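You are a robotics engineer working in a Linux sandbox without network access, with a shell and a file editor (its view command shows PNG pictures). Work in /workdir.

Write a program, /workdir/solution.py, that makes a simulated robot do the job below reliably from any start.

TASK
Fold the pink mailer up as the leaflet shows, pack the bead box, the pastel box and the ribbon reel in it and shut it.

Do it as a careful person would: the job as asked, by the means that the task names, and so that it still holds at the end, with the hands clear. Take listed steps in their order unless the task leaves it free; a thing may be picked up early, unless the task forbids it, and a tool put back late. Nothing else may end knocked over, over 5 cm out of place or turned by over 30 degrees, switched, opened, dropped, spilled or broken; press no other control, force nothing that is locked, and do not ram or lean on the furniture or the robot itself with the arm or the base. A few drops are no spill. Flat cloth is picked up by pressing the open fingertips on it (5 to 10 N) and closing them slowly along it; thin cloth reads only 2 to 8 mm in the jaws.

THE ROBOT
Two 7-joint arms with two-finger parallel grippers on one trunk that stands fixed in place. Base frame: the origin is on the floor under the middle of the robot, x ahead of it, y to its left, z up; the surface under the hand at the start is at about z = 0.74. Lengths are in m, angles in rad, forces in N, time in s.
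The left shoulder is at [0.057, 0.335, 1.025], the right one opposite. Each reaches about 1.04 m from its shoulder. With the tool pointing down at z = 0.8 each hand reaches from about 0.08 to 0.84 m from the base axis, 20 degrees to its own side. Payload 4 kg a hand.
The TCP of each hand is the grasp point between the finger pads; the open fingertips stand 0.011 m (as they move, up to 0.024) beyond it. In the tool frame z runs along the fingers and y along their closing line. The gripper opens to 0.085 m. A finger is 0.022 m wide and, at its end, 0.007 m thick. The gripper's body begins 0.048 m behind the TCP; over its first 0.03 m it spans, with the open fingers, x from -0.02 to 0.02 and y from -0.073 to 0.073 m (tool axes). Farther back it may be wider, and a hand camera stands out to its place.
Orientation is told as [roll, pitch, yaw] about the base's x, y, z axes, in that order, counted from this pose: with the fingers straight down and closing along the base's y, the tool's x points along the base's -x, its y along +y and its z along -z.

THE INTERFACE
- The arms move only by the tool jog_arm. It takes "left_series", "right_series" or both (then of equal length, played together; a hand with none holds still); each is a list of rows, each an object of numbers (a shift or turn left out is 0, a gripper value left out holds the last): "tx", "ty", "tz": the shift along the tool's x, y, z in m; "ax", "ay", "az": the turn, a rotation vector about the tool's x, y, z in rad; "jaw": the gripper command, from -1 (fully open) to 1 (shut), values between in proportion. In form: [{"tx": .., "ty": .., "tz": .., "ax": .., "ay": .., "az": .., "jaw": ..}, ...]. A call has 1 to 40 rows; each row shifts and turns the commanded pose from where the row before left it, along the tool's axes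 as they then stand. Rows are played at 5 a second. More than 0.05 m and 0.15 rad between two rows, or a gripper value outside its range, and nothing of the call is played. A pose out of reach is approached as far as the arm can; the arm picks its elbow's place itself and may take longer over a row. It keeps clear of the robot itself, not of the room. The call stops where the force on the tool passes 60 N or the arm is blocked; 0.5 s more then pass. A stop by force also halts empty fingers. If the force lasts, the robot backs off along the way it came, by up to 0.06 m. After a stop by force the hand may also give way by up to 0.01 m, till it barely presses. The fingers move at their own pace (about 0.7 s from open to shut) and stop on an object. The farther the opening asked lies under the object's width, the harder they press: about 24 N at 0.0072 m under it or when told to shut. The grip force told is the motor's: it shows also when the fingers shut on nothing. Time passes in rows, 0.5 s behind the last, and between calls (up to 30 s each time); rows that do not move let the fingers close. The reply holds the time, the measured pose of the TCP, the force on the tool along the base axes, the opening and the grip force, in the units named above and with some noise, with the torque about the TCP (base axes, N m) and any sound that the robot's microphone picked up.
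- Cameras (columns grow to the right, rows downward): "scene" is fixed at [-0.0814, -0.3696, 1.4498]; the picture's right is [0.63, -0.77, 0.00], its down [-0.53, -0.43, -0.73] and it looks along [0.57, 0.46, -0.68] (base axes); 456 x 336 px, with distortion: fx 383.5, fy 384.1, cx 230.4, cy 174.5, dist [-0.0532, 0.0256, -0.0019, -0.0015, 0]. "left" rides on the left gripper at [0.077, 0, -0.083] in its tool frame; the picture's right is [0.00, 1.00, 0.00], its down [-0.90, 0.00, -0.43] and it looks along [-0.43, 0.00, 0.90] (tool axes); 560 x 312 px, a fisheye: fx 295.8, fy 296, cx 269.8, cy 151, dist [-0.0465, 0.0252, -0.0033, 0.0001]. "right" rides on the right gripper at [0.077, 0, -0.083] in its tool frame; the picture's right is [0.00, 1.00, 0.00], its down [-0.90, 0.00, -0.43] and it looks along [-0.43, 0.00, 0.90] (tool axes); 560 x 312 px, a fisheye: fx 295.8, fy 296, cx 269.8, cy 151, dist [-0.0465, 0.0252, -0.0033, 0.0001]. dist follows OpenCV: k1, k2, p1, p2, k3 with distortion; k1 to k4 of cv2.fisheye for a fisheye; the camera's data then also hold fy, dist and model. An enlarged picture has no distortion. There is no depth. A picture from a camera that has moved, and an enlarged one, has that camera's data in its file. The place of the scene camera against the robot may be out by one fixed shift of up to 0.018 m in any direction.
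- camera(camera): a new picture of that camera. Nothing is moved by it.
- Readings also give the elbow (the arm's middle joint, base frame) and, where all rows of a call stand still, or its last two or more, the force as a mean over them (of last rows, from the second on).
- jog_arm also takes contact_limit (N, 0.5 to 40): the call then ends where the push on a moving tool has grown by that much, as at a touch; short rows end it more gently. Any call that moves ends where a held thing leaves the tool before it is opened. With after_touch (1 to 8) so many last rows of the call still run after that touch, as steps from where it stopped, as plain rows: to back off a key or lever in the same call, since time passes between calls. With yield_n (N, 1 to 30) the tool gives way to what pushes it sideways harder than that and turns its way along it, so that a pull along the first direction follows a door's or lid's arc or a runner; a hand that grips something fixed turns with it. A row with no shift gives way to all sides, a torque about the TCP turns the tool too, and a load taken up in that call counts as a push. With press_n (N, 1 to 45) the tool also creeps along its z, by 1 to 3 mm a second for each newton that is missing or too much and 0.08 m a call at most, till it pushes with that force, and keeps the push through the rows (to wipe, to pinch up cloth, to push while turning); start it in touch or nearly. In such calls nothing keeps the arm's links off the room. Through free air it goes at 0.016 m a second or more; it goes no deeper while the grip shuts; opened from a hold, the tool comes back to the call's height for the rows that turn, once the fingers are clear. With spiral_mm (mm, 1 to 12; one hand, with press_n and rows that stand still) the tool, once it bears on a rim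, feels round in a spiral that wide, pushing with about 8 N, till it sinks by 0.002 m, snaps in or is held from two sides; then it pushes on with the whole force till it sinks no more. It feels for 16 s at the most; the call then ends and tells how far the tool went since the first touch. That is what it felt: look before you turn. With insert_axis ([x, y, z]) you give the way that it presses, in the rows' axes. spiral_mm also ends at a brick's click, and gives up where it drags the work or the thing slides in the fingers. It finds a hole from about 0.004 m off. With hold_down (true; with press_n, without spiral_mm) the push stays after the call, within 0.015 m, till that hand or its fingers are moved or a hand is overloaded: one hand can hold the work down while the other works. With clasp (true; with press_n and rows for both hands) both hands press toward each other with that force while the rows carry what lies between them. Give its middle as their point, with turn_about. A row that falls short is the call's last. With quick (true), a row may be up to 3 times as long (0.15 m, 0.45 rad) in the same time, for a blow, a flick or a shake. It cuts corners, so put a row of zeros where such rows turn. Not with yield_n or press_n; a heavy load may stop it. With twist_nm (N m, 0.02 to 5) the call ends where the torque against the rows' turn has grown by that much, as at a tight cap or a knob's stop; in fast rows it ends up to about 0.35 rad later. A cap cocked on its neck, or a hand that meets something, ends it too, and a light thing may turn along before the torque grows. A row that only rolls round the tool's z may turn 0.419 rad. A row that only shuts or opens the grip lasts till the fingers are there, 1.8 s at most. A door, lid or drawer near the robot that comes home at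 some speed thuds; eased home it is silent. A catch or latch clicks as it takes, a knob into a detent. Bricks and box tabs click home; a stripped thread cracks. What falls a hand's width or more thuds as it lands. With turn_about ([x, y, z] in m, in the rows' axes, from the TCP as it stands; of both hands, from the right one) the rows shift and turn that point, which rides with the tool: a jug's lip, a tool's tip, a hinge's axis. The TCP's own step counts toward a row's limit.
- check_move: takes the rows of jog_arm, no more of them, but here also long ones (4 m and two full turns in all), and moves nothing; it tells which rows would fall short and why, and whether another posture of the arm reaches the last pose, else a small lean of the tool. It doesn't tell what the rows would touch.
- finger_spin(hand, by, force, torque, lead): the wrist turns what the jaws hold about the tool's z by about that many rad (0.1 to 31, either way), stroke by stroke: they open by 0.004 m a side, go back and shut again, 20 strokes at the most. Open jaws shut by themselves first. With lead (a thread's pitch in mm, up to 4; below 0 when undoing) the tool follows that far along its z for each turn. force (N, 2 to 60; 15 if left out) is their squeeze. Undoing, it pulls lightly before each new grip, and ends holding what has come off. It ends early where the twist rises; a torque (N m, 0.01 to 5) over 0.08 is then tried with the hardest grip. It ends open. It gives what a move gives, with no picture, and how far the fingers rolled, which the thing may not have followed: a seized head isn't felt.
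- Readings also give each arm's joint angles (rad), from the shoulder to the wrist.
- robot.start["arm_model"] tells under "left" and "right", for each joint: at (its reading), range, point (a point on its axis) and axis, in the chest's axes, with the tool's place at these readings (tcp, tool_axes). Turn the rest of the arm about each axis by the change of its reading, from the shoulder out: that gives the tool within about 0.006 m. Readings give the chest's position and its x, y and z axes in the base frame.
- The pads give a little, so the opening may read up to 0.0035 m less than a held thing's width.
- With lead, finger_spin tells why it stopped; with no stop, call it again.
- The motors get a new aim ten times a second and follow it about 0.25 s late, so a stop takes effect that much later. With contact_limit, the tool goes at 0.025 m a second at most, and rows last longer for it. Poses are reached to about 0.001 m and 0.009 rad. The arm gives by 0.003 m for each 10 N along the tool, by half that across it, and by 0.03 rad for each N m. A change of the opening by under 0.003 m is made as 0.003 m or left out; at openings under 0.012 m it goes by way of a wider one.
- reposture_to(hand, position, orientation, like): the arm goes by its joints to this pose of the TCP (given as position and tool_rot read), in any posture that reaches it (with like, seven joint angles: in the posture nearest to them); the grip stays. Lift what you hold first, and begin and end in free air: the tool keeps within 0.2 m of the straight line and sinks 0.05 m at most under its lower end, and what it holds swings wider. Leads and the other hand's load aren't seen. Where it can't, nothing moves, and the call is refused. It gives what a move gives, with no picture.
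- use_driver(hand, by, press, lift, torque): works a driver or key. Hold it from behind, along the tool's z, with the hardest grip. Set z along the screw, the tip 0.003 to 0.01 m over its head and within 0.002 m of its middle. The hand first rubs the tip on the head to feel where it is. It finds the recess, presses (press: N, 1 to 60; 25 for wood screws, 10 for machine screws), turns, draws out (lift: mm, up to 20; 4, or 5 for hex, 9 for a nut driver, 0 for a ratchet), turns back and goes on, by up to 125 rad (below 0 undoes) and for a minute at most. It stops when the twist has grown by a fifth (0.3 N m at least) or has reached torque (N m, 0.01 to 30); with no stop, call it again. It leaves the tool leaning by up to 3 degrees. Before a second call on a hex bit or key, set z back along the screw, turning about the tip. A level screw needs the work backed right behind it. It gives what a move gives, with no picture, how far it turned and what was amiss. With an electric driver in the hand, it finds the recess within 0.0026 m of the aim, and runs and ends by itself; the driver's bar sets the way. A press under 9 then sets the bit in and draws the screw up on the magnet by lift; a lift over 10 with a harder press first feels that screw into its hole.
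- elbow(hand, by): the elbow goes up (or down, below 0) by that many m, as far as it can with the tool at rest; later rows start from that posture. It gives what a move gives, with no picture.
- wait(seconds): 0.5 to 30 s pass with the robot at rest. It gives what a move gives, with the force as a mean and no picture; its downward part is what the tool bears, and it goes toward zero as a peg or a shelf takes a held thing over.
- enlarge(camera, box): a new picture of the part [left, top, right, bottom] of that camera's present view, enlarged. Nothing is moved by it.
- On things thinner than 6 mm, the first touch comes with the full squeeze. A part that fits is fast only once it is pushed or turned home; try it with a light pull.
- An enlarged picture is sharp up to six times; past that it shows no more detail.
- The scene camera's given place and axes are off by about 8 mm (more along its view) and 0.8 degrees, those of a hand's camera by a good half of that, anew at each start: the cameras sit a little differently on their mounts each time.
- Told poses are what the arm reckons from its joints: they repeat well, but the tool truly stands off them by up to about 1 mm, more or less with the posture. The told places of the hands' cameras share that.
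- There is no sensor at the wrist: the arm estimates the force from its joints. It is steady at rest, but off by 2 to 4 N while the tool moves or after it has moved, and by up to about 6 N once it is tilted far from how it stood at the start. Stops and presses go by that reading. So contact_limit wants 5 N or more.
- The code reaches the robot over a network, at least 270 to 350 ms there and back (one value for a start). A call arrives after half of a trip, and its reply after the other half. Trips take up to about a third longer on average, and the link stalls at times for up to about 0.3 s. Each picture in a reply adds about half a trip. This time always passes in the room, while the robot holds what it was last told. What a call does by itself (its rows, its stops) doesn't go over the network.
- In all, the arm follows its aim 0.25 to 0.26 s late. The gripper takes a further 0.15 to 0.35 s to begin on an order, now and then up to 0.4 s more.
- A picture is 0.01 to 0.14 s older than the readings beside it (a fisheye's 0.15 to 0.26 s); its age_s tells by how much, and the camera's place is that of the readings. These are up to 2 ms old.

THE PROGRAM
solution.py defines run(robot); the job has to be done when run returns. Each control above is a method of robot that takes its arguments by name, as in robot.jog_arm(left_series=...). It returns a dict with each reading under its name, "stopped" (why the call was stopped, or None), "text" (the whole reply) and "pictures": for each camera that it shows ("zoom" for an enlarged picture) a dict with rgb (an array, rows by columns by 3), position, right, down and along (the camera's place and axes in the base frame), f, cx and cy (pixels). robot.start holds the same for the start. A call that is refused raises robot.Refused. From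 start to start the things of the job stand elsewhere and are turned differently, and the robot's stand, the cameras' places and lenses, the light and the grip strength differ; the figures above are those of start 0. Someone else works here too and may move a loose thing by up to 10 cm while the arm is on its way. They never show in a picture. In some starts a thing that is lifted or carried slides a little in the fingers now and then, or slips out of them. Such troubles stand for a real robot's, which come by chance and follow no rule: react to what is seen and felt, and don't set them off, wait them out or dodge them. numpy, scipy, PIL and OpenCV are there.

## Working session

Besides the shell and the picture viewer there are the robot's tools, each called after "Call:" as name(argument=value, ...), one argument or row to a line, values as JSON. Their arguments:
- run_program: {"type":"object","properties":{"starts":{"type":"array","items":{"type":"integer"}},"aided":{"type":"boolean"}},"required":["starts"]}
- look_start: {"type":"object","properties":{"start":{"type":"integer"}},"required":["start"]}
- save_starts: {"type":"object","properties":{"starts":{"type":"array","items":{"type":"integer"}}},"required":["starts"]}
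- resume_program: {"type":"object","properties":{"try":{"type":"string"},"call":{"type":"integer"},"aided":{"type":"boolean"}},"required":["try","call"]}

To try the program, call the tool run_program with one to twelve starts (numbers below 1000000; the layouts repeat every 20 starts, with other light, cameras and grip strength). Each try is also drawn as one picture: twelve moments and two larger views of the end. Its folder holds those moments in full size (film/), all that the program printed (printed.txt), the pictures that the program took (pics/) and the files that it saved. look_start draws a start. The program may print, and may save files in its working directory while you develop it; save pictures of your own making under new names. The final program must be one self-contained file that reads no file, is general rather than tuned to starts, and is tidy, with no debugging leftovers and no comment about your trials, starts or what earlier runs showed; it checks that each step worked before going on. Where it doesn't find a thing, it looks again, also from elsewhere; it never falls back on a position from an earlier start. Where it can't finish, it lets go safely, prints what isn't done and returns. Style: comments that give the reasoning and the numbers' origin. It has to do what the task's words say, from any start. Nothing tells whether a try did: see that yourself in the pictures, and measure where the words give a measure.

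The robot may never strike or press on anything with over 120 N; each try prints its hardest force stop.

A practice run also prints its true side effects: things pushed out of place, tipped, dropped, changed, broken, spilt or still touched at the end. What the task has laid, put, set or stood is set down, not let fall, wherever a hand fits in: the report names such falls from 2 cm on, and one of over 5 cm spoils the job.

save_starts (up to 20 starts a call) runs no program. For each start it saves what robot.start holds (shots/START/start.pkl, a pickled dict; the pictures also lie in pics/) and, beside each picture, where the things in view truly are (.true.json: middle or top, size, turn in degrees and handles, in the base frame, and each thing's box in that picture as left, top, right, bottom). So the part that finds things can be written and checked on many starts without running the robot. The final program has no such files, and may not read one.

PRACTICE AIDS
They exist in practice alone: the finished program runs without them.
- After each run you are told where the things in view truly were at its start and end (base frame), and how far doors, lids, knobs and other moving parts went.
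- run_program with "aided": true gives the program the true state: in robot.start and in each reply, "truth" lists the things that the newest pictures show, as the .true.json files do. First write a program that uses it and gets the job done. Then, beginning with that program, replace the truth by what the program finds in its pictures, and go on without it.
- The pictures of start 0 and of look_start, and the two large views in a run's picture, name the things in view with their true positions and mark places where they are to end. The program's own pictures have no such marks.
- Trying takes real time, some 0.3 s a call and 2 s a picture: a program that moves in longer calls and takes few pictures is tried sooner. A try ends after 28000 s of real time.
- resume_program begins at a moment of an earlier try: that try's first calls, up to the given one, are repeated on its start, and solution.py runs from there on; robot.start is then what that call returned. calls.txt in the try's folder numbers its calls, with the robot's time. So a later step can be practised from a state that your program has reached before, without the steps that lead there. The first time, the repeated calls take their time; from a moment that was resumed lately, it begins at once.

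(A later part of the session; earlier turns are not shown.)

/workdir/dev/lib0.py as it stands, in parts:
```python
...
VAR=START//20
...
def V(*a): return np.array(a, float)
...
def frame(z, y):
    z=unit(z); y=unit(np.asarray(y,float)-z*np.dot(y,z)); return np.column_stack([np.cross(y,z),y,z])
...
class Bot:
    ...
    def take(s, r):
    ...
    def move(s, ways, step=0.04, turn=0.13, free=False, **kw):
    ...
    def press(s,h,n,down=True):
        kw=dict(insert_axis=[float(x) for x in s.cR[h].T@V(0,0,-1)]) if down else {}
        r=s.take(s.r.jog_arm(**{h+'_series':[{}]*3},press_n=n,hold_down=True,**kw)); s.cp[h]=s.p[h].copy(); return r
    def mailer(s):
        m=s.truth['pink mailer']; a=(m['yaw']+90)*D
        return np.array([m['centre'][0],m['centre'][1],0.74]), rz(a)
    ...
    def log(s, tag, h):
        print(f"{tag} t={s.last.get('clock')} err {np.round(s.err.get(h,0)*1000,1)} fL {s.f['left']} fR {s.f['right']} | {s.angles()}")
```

Call:
run_program(
  starts=[11,31,51,71],
  aided=true,
)

```text
start 11: the program ran to its end; ended at 40 s after 18 calls; force stops 0; side effects: order box is still touched; picture: runs/015_start11/film.png
truly, at the start (base frame, m): pink mailer middle [0.406, 0.041, 0.741], turned -82.0 degrees; bead box middle [0.427, -0.313, 0.749], turned 42.0 degrees; pink mailer inside top [0.41, 0.041, 0.743], turned -82.0 degrees; pastel box middle [0.556, 0.334, 0.748], turned -3.0 degrees; ribbon reel middle [0.589, -0.267, 0.749], turned 51.0 degrees; pink mailer left back ear middle [0.479, 0.168, 0.741], turned to 0.0 degrees (shut 90.0, open 0.0); pink mailer left lid wing middle [0.57, 0.169, 0.741], turned to 0.0 degrees (shut 90.0, open 0.0); pink mailer left outer wall middle [0.389, 0.165,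 0.741], turned to -0.0 degrees (shut 90.0, open 0.0); pink mailer left wall top middle [0.385, 0.199, 0.741], turned to 0.0 degrees (shut 90.0, open 0.0); pink mailer left inner wall middle [0.38, 0.233, 0.741], turned to 0.0 degrees (shut 90.0, open 0.0); pink mailer back wall middle [0.495, 0.053, 0.741], turned to -0.0 degrees (shut 90.0, open 0.0); pink mailer lid middle [0.584, 0.064, 0.741], turned to -0.0 degrees (shut 90.0, open 0.0); pink mailer tuck flap middle [0.668, 0.076, 0.741], turned to -0.0 degrees (shut 90.0, open 0.0); pink mailer right inner wall middle [0.431, -0.152, 0.741], turned to 0.0 degrees (shut 90.0, open 0.0); pink mailer left front ear middle [0.302, 0.144, 0.741], turned to -0.0 degrees (shut 90.0, open 0.0); pink mailer right wall top middle [0.427, -0.118, 0.741], turned to 0.0 degrees (shut 90.0, open 0.0)
truly, at the end (base frame, m): pink mailer middle [0.357, 0.039, 0.741], turned -85.0 degrees; bead box middle [0.427, -0.313, 0.749], turned 42.0 degrees; pink mailer inside top [0.361, 0.04, 0.743], turned -85.0 degrees; pastel box middle [0.556, 0.334, 0.748], turned -3.0 degrees; ribbon reel middle [0.589, -0.267, 0.749], turned 51.0 degrees; pink mailer front wall middle [0.267, 0.031, 0.742], turned to 0.2 degrees (shut 90.0, open 0.0); pink mailer back wall middle [0.447, 0.047, 0.741], turned to 0.0 degrees (shut 90.0, open 0.0); pink mailer left front ear middle [0.258, 0.147, 0.742], turned to 0.3 degrees (shut 90.0, open 0.0); pink mailer left outer wall middle [0.346, 0.164, 0.742], turned to 0.1 degrees (shut 90.0, open 0.0); pink mailer right outer wall middle [0.368, -0.085, 0.742], turned to 0.0 degrees (shut 90.0, open 0.0); pink mailer left back ear middle [0.436, 0.163, 0.742], turned to 0.1 degrees (shut 90.0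, open 0.0); pink mailer right back ear middle [0.456, -0.069, 0.742], turned to 0.2 degrees (shut 90.0, open 0.0); pink mailer right front ear middle [0.278, -0.084, 0.742], turned to 0.3 degrees (shut 90.0, open 0.0); pink mailer left wall top middle [0.343, 0.198, 0.742], turned to 0.0 degrees (shut 90.0, open 0.0); pink mailer right wall top middle [0.371, -0.12, 0.742], turned to -0.0 degrees (shut 90.0, open 0.0); pink mailer lid middle [0.536, 0.055, 0.742], turned to -0.0 degrees (shut 90.0, open 0.0)
truly, parts that move: pink mailer left back ear turns from 90 (shut) to 0 (open) degrees: 0 at the start, 0 to 0.1 on the way, 0.1 at the end; pink mailer left lid wing turns from 90 (shut) to 0 (open) degrees: 0 at the start, 0 to 0 on the way, 0 at the end; pink mailer left outer wall turns from 90 (shut) to 0 (open) degrees: -0 at the start, -0 to 0.2 on the way, 0.1 at the end; pink mailer left wall top turns from 90 (shut) to 0 (open) degrees: 0 at the start, 0 to 0 on the way, 0 at the end; pink mailer left inner wall turns from 90 (shut) to 0 (open) degrees: 0 at the start, 0 to 0 on the way, 0 at the end; pink mailer back wall turns from 90 (shut) to 0 (open) degrees: -0 at the start, -0 to -0 on the way, 0 at the end; pink mailer lid turns from 90 (shut) to 0 (open) degrees: -0 at the start, -0 to -0 on the way, -0 at the end; pink mailer tuck flap turns from 90 (shut) to 0 (open) degrees: -0 at the start, -0 to -0 on the way, -0 at the end
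touch t=5.5 err [-0.7  0.9 17. ] fL [ 0.9 -0.6  0.6] fR [-0.1  0.5  3.1] | M 406,41,0 y8 t0 | 
drag t=7.9 err [ 2.9  0.3 -0.9] fL [ 0.8 -0.6  0.8] fR [3.6 0.8 7.8] | M 357,39,0 y5 t0 | 
hold t=9.3 err [ 2.9  0.3 -0.9] fL [ 0.9 -0.5  0.8] fR [ 1.4 -3.6 28.6] | M 357,39,0 y5 t0 | 
pre t=14.3 err [ 0.4 -0.1 32.3] fL [-0.7  0.8  2.1] fR [ 0.8 -3.1 30.5] | M 357,39,0 y5 t0 | 
in t=17.7 err [-0.1  0.4 19.8] fL [-0.5  0.1  0.6] fR [ 0.5 -3.3 30.5] | M 357,39,0 y5 t0 | 
in 45 t=19.1 err [ 0.7  0.6 19.3] fL [-1.9  2.5  1.1] fR [ 0.7 -3.  30.8] | M 357,39,0 y5 t0 | 
rel t=20.9 err [-0.5  0.5 18.9] fL [-0.6  1.9  2.3] fR [ 0.8 -3.2 30.5] | M 357,39,0 y5 t0 | 
in 60 t=22.3 err [-0.1  0.4 19.7] fL [-1.5  1.2  1.7] fR [ 0.6 -3.1 30.5] | M 357,39,0 y5 t0 | 
rel t=23.7 err [-0.4  0.7 19. ] fL [-0.5  1.7  1.6] fR [ 0.8 -3.1 30.6] | M 357,39,0 y5 t0 | 
in 90 t=25.2 err [ 0.4  0.3 19.2] fL [-2.8  3.   2.2] fR [ 0.8 -3.  30.5] | M 357,39,0 y5 t0 | 
rel t=26.8 err [ 0.3  0.3 19. ] fL [-0.6  1.3  2. ] fR [ 1.  -2.9 30.3] | M 357,39,0 y5 t0 | 
in 110 t=28.6 err [-0.3  0.6 19.3] fL [-3.7  1.6  1. ] fR [ 0.9 -3.2 30.6] | M 357,39,0 y5 t0 | 
rel t=30.4 err [ 0.5  0.6 19.2] fL [-1.8  0.1  2.3] fR [ 0.9 -3.  30.5] | M 357,39,0 y5 t0 | 
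in 130 t=32.4 err [ 0.5  0.1 19.3] fL [-2.9  1.5  0.5] fR [ 0.7 -3.1 30.5] | M 357,39,0 y5 t0 | 
rel t=34.4 err [ 0.5  0.4 19.1] fL [-1.8  1.5  2. ] fR [ 0.9 -2.8 30.3] | M 357,39,0 y5 t0 | 
wait t=40.1 err [ 0.5  0.4 19.1] fL [-1.7  1.3  2.1] fR [ 0.8 -3.  30.4] | M 357,39,0 y5 t0 |

start 31: the program ran to its end; ended at 44 s after 24 calls; force stops 0; side effects: order box front is still touched; picture: runs/015_start31/film.png
truly, at the start (base frame, m): pink mailer middle [0.406, 0.041, 0.741], turned -82.0 degrees; bead box middle [0.427, -0.313, 0.749], turned 42.0 degrees; pink mailer inside top [0.41, 0.041, 0.743], turned -82.0 degrees; pastel box middle [0.556, 0.334, 0.748], turned -3.0 degrees; ribbon reel middle [0.589, -0.267, 0.749], turned 51.0 degrees; pink mailer left back ear middle [0.479, 0.168, 0.741], turned to 0.0 degrees (shut 90.0, open 0.0); pink mailer left lid wing middle [0.57, 0.169, 0.741], turned to 0.0 degrees (shut 90.0, open 0.0); pink mailer left wall top middle [0.385, 0.199, 0.741], turned to 0.0 degrees (shut 90.0, open 0.0); pink mailer left inner wall middle [0.38, 0.233, 0.741], turned to 0.0 degrees (shut 90.0, open 0.0); pink mailer left outer wall middle [0.389, 0.165, 0.741], turned to -0.0 degrees (shut 90.0, open 0.0); pink mailer right inner wall middle [0.431, -0.152, 0.741], turned to 0.0 degrees (shut 90.0, open 0.0); pink mailer right wall top middle [0.427, -0.118, 0.741], turned to 0.0 degrees (shut 90.0, open 0.0); pink mailer back wall middle [0.495, 0.053, 0.741], turned to -0.0 degrees (shut 90.0, open 0.0); pink mailer right back ear middle [0.509, -0.063, 0.741], turned to 0.0 degrees (shut 90.0, open 0.0); pink mailer right outer wall middle [0.422, -0.083, 0.741], turned to -0.0 degrees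 (shut 90.0, open 0.0); pink mailer lid middle [0.584, 0.064, 0.741], turned to -0.0 degrees (shut 90.0, open 0.0)
truly, at the end (base frame, m): pink mailer middle [0.406, 0.04, 0.742], turned -83.0 degrees; bead box middle [0.427, -0.313, 0.749], turned 42.0 degrees; pink mailer inside top [0.41, 0.041, 0.743], turned -83.0 degrees; pastel box middle [0.556, 0.334, 0.748], turned -3.0 degrees; ribbon reel middle [0.589, -0.267, 0.749], turned 51.0 degrees; pink mailer front wall middle [0.317, 0.028, 0.741], turned to 0.0 degrees (shut 90.0, open 0.0); pink mailer left front ear middle [0.303, 0.143, 0.747], turned to 12.3 degrees (shut 90.0, open 0.0); pink mailer left inner wall middle [0.381, 0.233, 0.742], turned to -0.0 degrees (shut 90.0, open 0.0); pink mailer left wall top middle [0.385, 0.199, 0.742], turned to -0.0 degrees (shut 90.0, open 0.0); pink mailer left outer wall middle [0.39, 0.164, 0.742], turned to 0.0 degrees (shut 90.0, open 0.0); pink mailer right front ear middle [0.333, -0.087, 0.741], turned to 0.0 degrees (shut 90.0, open 0.0); pink mailer back wall middle [0.496, 0.052, 0.742], turned to -0.1 degrees (shut 90.0, open 0.0); pink mailer left back ear middle [0.479, 0.167, 0.742], turned to -0.0 degrees (shut 90.0, open 0.0); pink mailer right outer wall middle [0.422, -0.084, 0.742], turned to 0.1 degrees (shut 90.0, open 0.0); pink mailer right wall top middle [0.427, -0.118, 0.742], turned to -0.0 degrees (shut 90.0, open 0.0); pink mailer right back ear middle [0.51, -0.064, 0.742], turned to 0.0 degrees (shut 90.0, open 0.0)
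truly, parts that move: pink mailer left back ear turns from 90 (shut) to 0 (open) degrees: 0 at the start, 0 to 0 on the way, -0 at the end; pink mailer left lid wing turns from 90 (shut) to 0 (open) degrees: 0 at the start, 0 to 0 on the way, 0 at the end; pink mailer left wall top turns from 90 (shut) to 0 (open) degrees: 0 at the start, 0 to 0 on the way, -0 at the end; pink mailer left inner wall turns from 90 (shut) to 0 (open) degrees: 0 at the start, 0 to 0 on the way, -0 at the end; pink mailer left outer wall turns from 90 (shut) to 0 (open) degrees: -0 at the start, -0 to -0 on the way, 0 at the end; pink mailer right inner wall turns from 90 (shut) to 0 (open) degrees: 0 at the start, 0 to 0 on the way, 0 at the end; pink mailer right wall top turns from 90 (shut) to 0 (open) degrees: 0 at the start, 0 to 0 on the way, -0 at the end; pink mailer back wall turns from 90 (shut) to 0 (open) degrees: -0 at the start, -0.1 to -0 on the way, -0.1 at the end
0.10000000000013642
a t=10.6 err [-0.1  3.6  0.1] fL [-1.3  8.3  1.1] fR [-2.2 -4.7 25.6] | M 406,41,1 y8 t0 | 
arc 10 t=12.2 err [-0.2  3.4 -0.6] fL [-0.5  5.8  0.4] fR [-2.2 -4.9 25.8] | M 406,41,1 y8 t0 | LFE7.9
arc 20 t=13.9 err [-0.4  3.4 -0.5] fL [-1.4  8.3  1.3] fR [-2.2 -4.8 25.6] | M 406,41,1 y8 t0 | LFE16.9
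arc 30 t=15.7 err [1.2 2.8 1. ] fL [-4.7  8.9  2.6] fR [-1.9 -5.5 25.5] | M 406,41,1 y8 t0 | LFE24.9
arc 40 t=17.2 err [ 1.3  4.3 -1.3] fL [-7.2 11.6  5.5] fR [-1.8 -5.7 25.7] | M 406,41,1 y8 t0 | LFE28.4
arc 50 t=18.7 err [ 2.1  6.3 -1.4] fL [-8.2 13.4  8.2] fR [-1.4 -5.9 25.6] | M 406,40,1 y7 t0 | LFE34.9
rel t=20.5 err [7.5 6.4 2.5] fL [-1.2  1.3  1.7] fR [-1.7 -5.6 25.6] | M 406,40,1 y7 t0 | LFE12.3
under t=21.5 err [ 2.6 41.   2.5] fL [-1.2  0.6  1.9] fR [-1.6 -5.6 25.6] | M 406,40,1 y7 t0 | LFE12.3
in 45 t=22.8 err [ 3.1 37.8  1. ] fL [-0.6  1.  -0.5] fR [-1.7 -5.6 25.7] | M 406,40,1 y7 t0 | LFE12.3
rel t=24.1 err [ 2.2 40.8  3.2] fL [-1.5  1.7 -0.2] fR [-1.5 -5.5 25.4] | M 406,40,1 y7 t0 | LFE12.3
in 60 t=25.6 err [ 3.8 37.5  0.3] fL [-0.3  0.2  0.1] fR [-1.7 -5.4 25.5] | M 406,40,1 y7 t0 | LFE12.3
rel t=27.1 err [ 2.5 40.9  2.9] fL [-1.5  0.9  0.2] fR [-1.6 -5.6 25.6] | M 406,40,1 y7 t0 | LFE12.3
in 90 t=28.7 err [ 3.5 36.5 -2.9] fL [-1.5  1.6 -0.3] fR [-1.8 -5.2 25.4] | M 406,40,1 y7 t0 | LFE12.3
rel t=30.4 err [ 2.7 41.   3. ] fL [-0.2 -0.3  0.6] fR [-1.6 -5.3 25.4] | M 406,40,1 y7 t0 | LFE12.3
in 110 t=32.3 err [ 3.1 36.8 -4.8] fL [-1.9  1.   0.2] fR [-1.6 -5.4 25.5] | M 406,40,1 y7 t0 | LFE12.3
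rel t=34.2 err [ 2.6 41.2  2.7] fL [-0.8  0.7  0.2] fR [-1.5 -5.1 25.2] | M 406,40,1 y7 t0 | LFE12.3
in 130 t=36.2 err [ 3.  37.8 -6.5] fL [ 0.   1.4 -0.5] fR [-1.5 -5.2 25.3] | M 406,40,1 y7 t0 | LFE12.3
rel t=38.3 err [ 2.4 41.2  2.8] fL [-0.2  1.9 -0.1] fR [-1.4 -4.9 25.2] | M 406,40,1 y7 t0 | LFE12.3
wait t=44.2 err [ 2.4 41.2  2.8] fL [-0.3  1.8 -0.2] fR [-1.4 -5.1 25.3] | M 406,40,1 y7 t0 | LFE12.3

start 51: the program ran to its end; ended at 23 s after 13 calls; force stops 0; side effects: order box is still touched; order box left inner is still touched; picture: runs/015_start51/film.png
truly, at the start (base frame, m): pink mailer middle [0.406, 0.041, 0.741], turned -82.0 degrees; bead box middle [0.427, -0.313, 0.749], turned 42.0 degrees; pink mailer inside top [0.41, 0.041, 0.743], turned -82.0 degrees; pastel box middle [0.556, 0.334, 0.748], turned -3.0 degrees; ribbon reel middle [0.589, -0.267, 0.749], turned 51.0 degrees; pink mailer left back ear middle [0.479, 0.168, 0.741], turned to 0.0 degrees (shut 90.0, open 0.0); pink mailer left lid wing middle [0.57, 0.169, 0.741], turned to 0.0 degrees (shut 90.0, open 0.0); pink mailer left outer wall middle [0.389, 0.165, 0.741], turned to -0.0 degrees (shut 90.0, open 0.0); pink mailer left wall top middle [0.385, 0.199, 0.741], turned to 0.0 degrees (shut 90.0, open 0.0); pink mailer back wall middle [0.495, 0.053, 0.741], turned to -0.0 degrees (shut 90.0, open 0.0); pink mailer left inner wall middle [0.38, 0.233, 0.741], turned to 0.0 degrees (shut 90.0, open 0.0); pink mailer lid middle [0.584, 0.064, 0.741], turned to -0.0 degrees (shut 90.0, open 0.0); pink mailer tuck flap middle [0.668, 0.076, 0.741], turned to -0.0 degrees (shut 90.0, open 0.0); pink mailer left front ear middle [0.302,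 0.144, 0.741], turned to -0.0 degrees (shut 90.0, open 0.0); pink mailer right inner wall middle [0.431, -0.152, 0.741], turned to 0.0 degrees (shut 90.0, open 0.0); pink mailer right wall top middle [0.427, -0.118, 0.741], turned to 0.0 degrees (shut 90.0, open 0.0)
truly, at the end (base frame, m): pink mailer middle [0.409, 0.034, 0.741], turned -83.0 degrees; bead box middle [0.427, -0.313, 0.749], turned 42.0 degrees; pink mailer inside top [0.413, 0.034, 0.743], turned -83.0 degrees; pastel box middle [0.556, 0.334, 0.748], turned -3.0 degrees; ribbon reel middle [0.589, -0.267, 0.749], turned 51.0 degrees; pink mailer left inner wall middle [0.384, 0.226, 0.745], turned to 0.4 degrees (shut 90.0, open 0.0); pink mailer left outer wall middle [0.393, 0.158, 0.741], turned to -0.0 degrees (shut 90.0, open 0.0); pink mailer left wall top middle [0.388, 0.192, 0.742], turned to 4.3 degrees (shut 90.0, open 0.0); pink mailer front wall middle [0.319, 0.022, 0.742], turned to 0.2 degrees (shut 90.0, open 0.0); pink mailer back wall middle [0.499, 0.045, 0.741], turned to 0.0 degrees (shut 90.0, open 0.0); pink mailer left front ear middle [0.305, 0.138, 0.742], turned to 0.0 degrees (shut 90.0, open 0.0); pink mailer left back ear middle [0.482, 0.16, 0.742], turned to 0.0 degrees (shut 90.0, open 0.0); pink mailer right outer wall middle [0.424, -0.09, 0.742], turned to 0.5 degrees (shut 90.0, open 0.0); pink mailer lid middle [0.587, 0.057, 0.742], turned to -0.0 degrees (shut 90.0, open 0.0); pink mailer right front ear middle [0.335, -0.093, 0.742], turned to -0.0 degrees (shut 90.0, open 0.0); pink mailer right back ear middle [0.512, -0.07, 0.742], turned to -0.0 degrees (shut 90.0, open 0.0)
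truly, parts that move: pink mailer left back ear turns from 90 (shut) to 0 (open) degrees: 0 at the start, 0 to 0 on the way, 0 at the end; pink mailer left lid wing turns from 90 (shut) to 0 (open) degrees: 0 at the start, 0 to 0 on the way, 0 at the end; pink mailer left outer wall turns from 90 (shut) to 0 (open) degrees: -0 at the start, -0.2 to 4.9 on the way, -0 at the end; pink mailer left wall top turns from 90 (shut) to 0 (open) degrees: 0 at the start, 0 to 19.4 on the way, 4.3 at the end; pink mailer back wall turns from 90 (shut) to 0 (open) degrees: -0 at the start, -0 to 0.1 on the way, 0 at the end; pink mailer left inner wall turns from 90 (shut) to 0 (open) degrees: 0 at the start, 0 to 14.9 on the way, 0.4 at the end; pink mailer lid turns from 90 (shut) to 0 (open) degrees: -0 at the start, -0 to -0 on the way, -0 at the end; pink mailer tuck flap turns from 90 (shut) to 0 (open) degrees: -0 at the start, -0 to -0 on the way, -0 at the end
0.10000000000013642
a t=10.5 err [-0.6  4.1  0.2] fL [-2.4  9.   0. ] fR [-4.8 -4.3 26.8] | M 406,41,0 y8 t0 | 
arc 10 t=12.2 err [-0.7  3.   0.1] fL [-2.2  7.9  0.8] fR [-3.6 -5.  25.3] | M 406,41,0 y8 t0 | LIW7.1 LWT6.9
arc 20 t=13.8 err [-0.4  2.   0.4] fL [ 0.1  6.3 -0.6] fR [-3.6 -4.8 25.2] | M 406,41,0 y8 t0 | LIW12.8 LOW1.7 LWT12.9
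arc 30 t=15.4 err [-0.3  1.2  0.5] fL [-1.   6.2 -0.7] fR [-3.7 -5.  25.5] | M 406,41,0 y8 t0 | LIW14.9 LOW4.9 LWT19.4
arc 40 t=17.0 err [ 0.1 -0.6  0.2] fL [ 1.   2.4 -2. ] fR [-3.5 -3.5 23.9] | M 406,41,0 y8 t0 | LWT4.3
arc 50 t=18.8 err [-0.2 -0.5  0. ] fL [ 0.2  4.6 -1.6] fR [-3.5 -3.7 24.2] | M 406,41,0 y8 t0 | LWT4.3
rel t=20.8 err [ 0.2 -0.2  0.3] fL [-0.1  4.5  0.3] fR [-3.5 -3.8 24.3] | M 406,41,0 y8 t0 | LWT4.3
under t=22.4 err [ 0.8 10.4  0.7] fL [-3.6 26.7  5. ] fR [-1.6 -8.8 26.6] | M 408,34,0 y7 t0 | LIW0.5 LWT4.5 ROW0.6

start 71: the program ran to its end; ended at 21 s after 13 calls; force stops 0; side effects: order box left side is still touched; order box left inner is still touched; picture: runs/015_start71/film.png
truly, at the start (base frame, m): pink mailer middle [0.406, 0.041, 0.741], turned -82.0 degrees; bead box middle [0.427, -0.313, 0.749], turned 42.0 degrees; pink mailer inside top [0.41, 0.041, 0.743], turned -82.0 degrees; pastel box middle [0.556, 0.334, 0.748], turned -3.0 degrees; ribbon reel middle [0.589, -0.267, 0.749], turned 51.0 degrees; pink mailer left back ear middle [0.479, 0.168, 0.741], turned to 0.0 degrees (shut 90.0, open 0.0); pink mailer left lid wing middle [0.57, 0.169, 0.741], turned to 0.0 degrees (shut 90.0, open 0.0); pink mailer left outer wall middle [0.389, 0.165, 0.741], turned to -0.0 degrees (shut 90.0, open 0.0); pink mailer left wall top middle [0.385, 0.199, 0.741], turned to 0.0 degrees (shut 90.0, open 0.0); pink mailer back wall middle [0.495, 0.053, 0.741], turned to -0.0 degrees (shut 90.0, open 0.0); pink mailer lid middle [0.584, 0.064, 0.741], turned to -0.0 degrees (shut 90.0, open 0.0); pink mailer left inner wall middle [0.38, 0.233, 0.741], turned to 0.0 degrees (shut 90.0, open 0.0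); pink mailer tuck flap middle [0.668, 0.076, 0.741], turned to -0.0 degrees (shut 90.0, open 0.0); pink mailer left front ear middle [0.302, 0.144, 0.741], turned to -0.0 degrees (shut 90.0, open 0.0); pink mailer right lid wing middle [0.598, -0.04, 0.741], turned to 0.0 degrees (shut 90.0, open 0.0); pink mailer right inner wall middle [0.431, -0.152, 0.741], turned to 0.0 degrees (shut 90.0, open 0.0)
truly, at the end (base frame, m): pink mailer middle [0.408, 0.036, 0.742], turned -83.0 degrees; bead box middle [0.427, -0.313, 0.749], turned 42.0 degrees; pink mailer inside top [0.412, 0.036, 0.743], turned -83.0 degrees; pastel box middle [0.556, 0.334, 0.748], turned -3.0 degrees; ribbon reel middle [0.589, -0.267, 0.749], turned 51.0 degrees; pink mailer left outer wall middle [0.392, 0.16, 0.741], turned to 0.1 degrees (shut 90.0, open 0.0); pink mailer left inner wall middle [0.383, 0.227, 0.748], turned to 12.4 degrees (shut 90.0, open 0.0); pink mailer left wall top middle [0.388, 0.194, 0.741], turned to -0.4 degrees (shut 90.0, open 0.0); pink mailer left front ear middle [0.305, 0.14, 0.742], turned to 0.2 degrees (shut 90.0, open 0.0); pink mailer left back ear middle [0.482, 0.162, 0.742], turned to 0.2 degrees (shut 90.0, open 0.0); pink mailer front wall middle [0.318, 0.024, 0.742], turned to 0.0 degrees (shut 90.0, open 0.0); pink mailer back wall middle [0.498, 0.047, 0.742], turned to 0.0 degrees (shut 90.0, open 0.0); pink mailer left lid wing middle [0.573, 0.163, 0.742], turned to 0.1 degrees (shut 90.0, open 0.0); pink mailer lid middle [0.586, 0.058, 0.742], turned to -0.0 degrees (shut 90.0, open 0.0); pink mailer right outer wall middle [0.424, -0.088, 0.742], turned to -0.0 degrees (shut 90.0, open 0.0); pink mailer right front ear middle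 [0.334, -0.091, 0.742], turned to -0.0 degrees (shut 90.0, open 0.0)
truly, parts that move: pink mailer left back ear turns from 90 (shut) to 0 (open) degrees: 0 at the start, 0 to 0.2 on the way, 0.2 at the end; pink mailer left lid wing turns from 90 (shut) to 0 (open) degrees: 0 at the start, 0 to 0.1 on the way, 0.1 at the end; pink mailer left outer wall turns from 90 (shut) to 0 (open) degrees: -0 at the start, -0 to 0.1 on the way, 0.1 at the end; pink mailer left wall top turns from 90 (shut) to 0 (open) degrees: 0 at the start, -0.4 to 14 on the way, -0.4 at the end; pink mailer back wall turns from 90 (shut) to 0 (open) degrees: -0 at the start, -0 to -0 on the way, 0 at the end; pink mailer lid turns from 90 (shut) to 0 (open) degrees: -0 at the start, -0 to -0 on the way, -0 at the end; pink mailer left inner wall turns from 90 (shut) to 0 (open) degrees: 0 at the start, 0 to 34.3 on the way, 12.4 at the end; pink mailer tuck flap turns from 90 (shut) to 0 (open) degrees: -0 at the start, -0 to -0 on the way, -0 at the end
0.20000000000004547
a t=10.7 err [-0.1  3.8  0. ] fL [ 1.5  7.5 -1.6] fR [-1.7 -6.  26. ] | M 406,41,1 y8 t0 | 
arc 10 t=12.1 err [-0.2  3.4 -0.2] fL [-0.7  4.2 -1.3] fR [-1.5 -5.6 25.5] | M 406,41,1 y8 t0 | LIW4.1 LWT4.1
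arc 20 t=13.5 err [-0.1  3.6 -0.2] fL [-1.   7.3 -0.4] fR [-1.7 -6.1 26. ] | M 406,41,1 y8 t0 | LIW8.5 LWT7.9
arc 30 t=14.9 err [-0.2  3.9  0.8] fL [-1.1  5.8 -0.5] fR [-1.7 -6.5 26.4] | M 406,41,1 y8 t0 | LIW12.9 LWT12.4
arc 40 t=16.3 err [0.3 4.8 1.6] fL [-2.   9.8  4. ] fR [-1.6 -7.3 27. ] | M 406,41,1 y8 t0 | LIW20.1 LWT14.0
arc 50 t=17.7 err [0.2 5.  3.1] fL [-2.3  9.5  5.8] fR [-1.4 -7.  26.7] | M 406,41,1 y8 t0 | LIW34.3 LWT10.3
rel t=19.5 err [ 0.7 -0.2  0.3] fL [-0.5 -1.6  0.4] fR [-1.6 -5.6 25.6] | M 406,41,1 y8 t0 | LIW12.2
under t=21.1 err [ 1.1 13.2  0.6] fL [-3.1 26.   4.9] fR [ -1.  -12.7  26.1] | M 408,36,1 y7 t0 | LIW12.4
```

View /workdir/runs/015_start11/film.png

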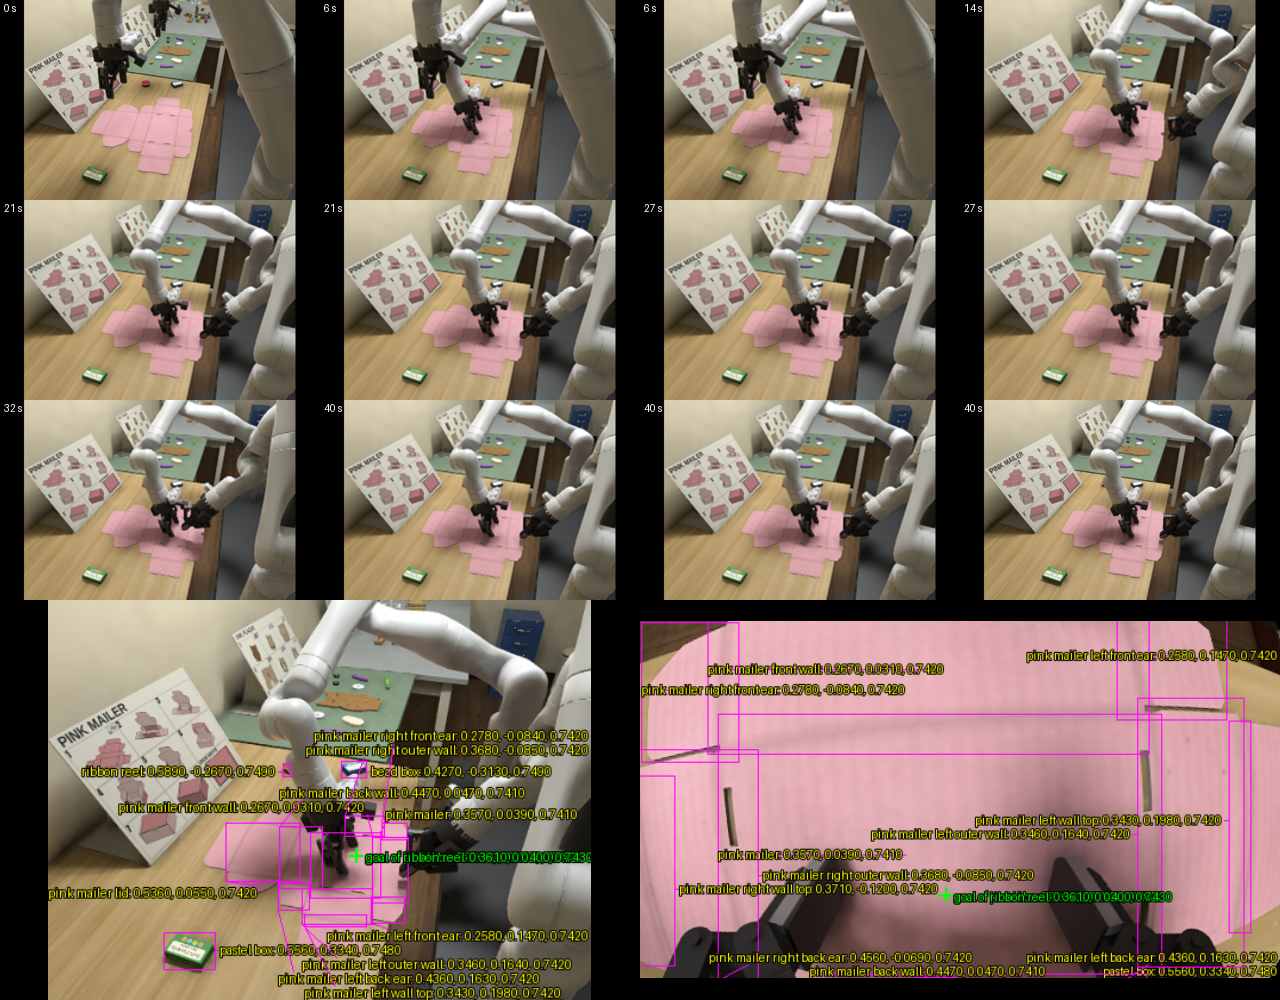

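```bash
cd /workdir; ls runs/015_start11 runs/015_start11/film; cut -c1-260 runs/015_start11/calls.txt | head -30
```

```text
runs/015_start11:
calls.txt
film
film.png
pics
printed.txt
solution.py

runs/015_start11/film:
00_0s.png
01_6s.png
02_6s.png
03_14s.png
04_21s.png
05_21s.png
06_27s.png
07_27s.png
08_32s.png
09_40s.png
10_40s.png
11_40s.png
1 3.3 s jog_arm
2 3.5 s camera
3 5.5 s jog_arm
4 7.9 s jog_arm
5 9.3 s jog_arm
6 14.3 s jog_arm
7 17.7 s jog_arm
8 19.1 s jog_arm
9 20.9 s jog_arm
10 22.3 s jog_arm
11 23.7 s jog_arm
12 25.2 s jog_arm
13 26.8 s jog_arm
14 28.6 s jog_arm
15 30.4 s jog_arm
16 32.4 s jog_arm
17 34.4 s jog_arm
18 40.1 s wait
```

```bash
cd /workdir
cat > dev/kin.py <<'E'
import numpy as np, pickle
from scipy.spatial.transform import Rotation as Rot
AM=pickle.load(open('/workdir/shots/0/start.pkl','rb'))['arm_model']
CH=np.array([0,0,1.025])
def rv(w):
    t=np.linalg.norm(w)
    if t<1e-12: return np.eye(3)
    k=w/t; K=np.array([[0,-k[2],k[1]],[k[2],0,-k[0]],[-k[1],k[0],0]])
    return np.eye(3)+np.sin(t)*K+(1-np.cos(t))*K@K
def fk(h,q):
    m=AM[h]; R=np.eye(3); t=np.zeros(3); P=[];A=[]
    for i in range(7):
        p=np.array(m['point'][i]); a=np.array(m['axis'][i]); a=a/np.linalg.norm(a)
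        P.append(R@p+t+CH); A.append(R@a)
        Ri=rv(a*(q[i]-m['at'][i])); t=t+R@(p-Ri@p); R=R@Ri
    return R@np.array(m['tcp'])+t+CH, R@np.array(m['tool_axes']).T, np.array(P), np.array(A)
LO={h:np.array(AM[h]['range'])[:,0] for h in AM}; HI={h:np.array(AM[h]['range'])[:,1] for h in AM}
Q0={h:np.array(AM[h]['at']) for h in AM}
def ik(h,p,R,q,it=30,null=0.05):
    q=q.copy()
    for k in range(it):
        t,Rt,P,A=fk(h,q)
        e=np.r_[p-t,0.3*Rot.from_matrix(R@Rt.T).as_rotvec()]
        J=np.vstack([np.cross(A,t-P).T,0.3*A.T])
        Ji=J.T@np.linalg.inv(J@J.T+1e-5*np.eye(6))
        g=np.zeros(7)
        g+=np.maximum(0,LO[h]+0.3-q)*3-np.maximum(0,q-HI[h]+0.3)*3
        g[:3]+=0.3*(Q0[h]-q)[:3]
        dq=Ji@e+(np.eye(7)-Ji@J)@g*null*(k<it-5)
        dq*=min(1,0.3/np.abs(dq).max().clip(1e-9))
        q=np.clip(q+dq,LO[h],HI[h])
    t,Rt,P,A=fk(h,q)
    return q,np.linalg.norm(p-t),Rot.from_matrix(R@Rt.T).magnitude()
if __name__=='__main__':
    for h in AM:
        t,R,P,A=fk(h,Q0[h]); print(t,R,P)
        print(np.linalg.norm(P[3]-P[1]),np.linalg.norm(P[5]-P[3]),np.linalg.norm(t-P[5]))
E
python3 dev/kin.py
cat > dev/e7.py <<'E'
def run(robot):
    b=Bot(robot)
    c,M=b.mailer()
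    W=lambda x,y,z: c+M@V(x,y,z)/1000
    Z=V(0,0,1)
    def finger(E,d,x,z,tilt=0):
        F=frame(d*np.sin(tilt*D)-Z*np.cos(tilt*D),-d); R=M@F
        return (W(*(E+d*x+Z*z))-R@V(0,-0.007,0.0236),R,1)
    def side(E,d,x,z,tilt=0):
        R=M@frame(d*np.sin(tilt*D)-Z*np.cos(tilt*D),V(-1,0,0)); s=np.sign(R[:,0]@(M@d))
        return (W(*(E+d*x+Z*z))-R@V(0.011*s,0,0.0236),R,1)
    E,d,L,H=[(V(85,144,0),V(0,-1,0),54,(85,20)),(V(85,144,0),V(0,-1,0),54,(85,70))][VAR]
    Rr=M@frame(V(0,0.7,-0.8),V(0,1,0)); h='left'
    tr=lambda p:(p-Rr[:,2]*0.0236,Rr,1)
    tl=lambda x,z,t=0: finger(E,d,x,z,t)
    ts=lambda x,z,t=0: side(E,d,x,z,t)
    if VAR==1: tl=ts
    b.move({'right':[tr(W(*H,60)),tr(W(*H,14))],'left':[tl(-6,60),tl(-6,8)]},free=True)
    b.move({'right':[tr(W(*H,-10))]},step=0.003,contact_limit=6);b.press('right',25)
    b.take(robot.camera(camera='right'))
    b.move({h:[tl(-6,-10)]},step=0.003,contact_limit=6)
    z0=(b.p['left'][2]-0.0236)*1000-740; print(z0)
    k=3.5
    b.move({h:[tl(k,z0)]},step=0.003); b.log('a',h)
    for a in (15,30,45):
        zz=(L-k)*np.sin(a*D); xx=L-(L-k)*np.cos(a*D)
        b.move({h:[tl(xx,z0+zz,a*0.6)]},step=0.004,turn=0.06); b.log(f'arc {a}',h)
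    b.move({h:[tl(-15,30,25),ts(-15,30,22),ts(-15,9,22)]},step=0.02); b.log('rel',h)
    b.move({h:[ts(10,9.5,22)]},step=0.006); b.log('under',h)
    def push(a,r=35,tilt=22):
        a=a*D; return ts(L-r*np.cos(a)-1.5*np.sin(a),1.5+r*np.sin(a)-1.5*np.cos(a),tilt)
    b.move({h:[push(30),push(45)]},step=0.01)
    if VAR==1:
        b.move({'right':[tr(W(*H,20)),tr(W(85,10,20)),tr(W(85,10,10))]}); b.move({'right':[tr(W(85,10,-10))]},step=0.003,contact_limit=6);b.press('right',25)
    for a in [(60,90,110,130,150,165),(120,120,160,160)][VAR]:
        b.move({h:[push(x) for x in range(40,a,20)]+[push(a)]},step=0.02); b.log(f'in {a}',h)
        b.move({h:[push(x) for x in range(a-20,25,-20)]+[push(20)]},step=0.02); b.log('rel',h)
    b.take(robot.wait(seconds=5)); b.log('wait',h)
E
cat dev/lib0.py dev/e7.py > solution.py
```

```text
[0.4691 0.2741 1.0724] [[-1.0e+00 -1.7e-03 -8.0e-04]
 [-1.7e-03  1.0e+00  1.3e-03]
 [ 8.0e-04  1.3e-03 -1.0e+00]] [[0.06   0.33   0.8966]
 [0.0572 0.3346 1.025 ]
 [0.1246 0.3827 1.2185]
 [0.1928 0.4198 1.4141]
 [0.3754 0.3213 1.3935]
 [0.4694 0.2738 1.3819]
 [0.4692 0.2739 1.2144]]
0.4207674060570757 0.31442073722959174 0.30950029079146263
[ 0.5162 -0.1701  1.0014] [[-1.e+00  1.e-04  1.e-03]
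 [ 1.e-04  1.e+00  9.e-04]
 [-1.e-03  9.e-04 -1.e+00]] [[ 0.06   -0.33    0.8966]
 [ 0.0592 -0.3353  1.025 ]
 [ 0.1719 -0.3577  1.2014]
 [ 0.2821 -0.3689  1.3803]
 [ 0.4362 -0.2358  1.3352]
 [ 0.516  -0.1705  1.3109]
 [ 0.5161 -0.1702  1.1435]]
0.42077483289759615 0.3144648311019851 0.3095003231016085
```

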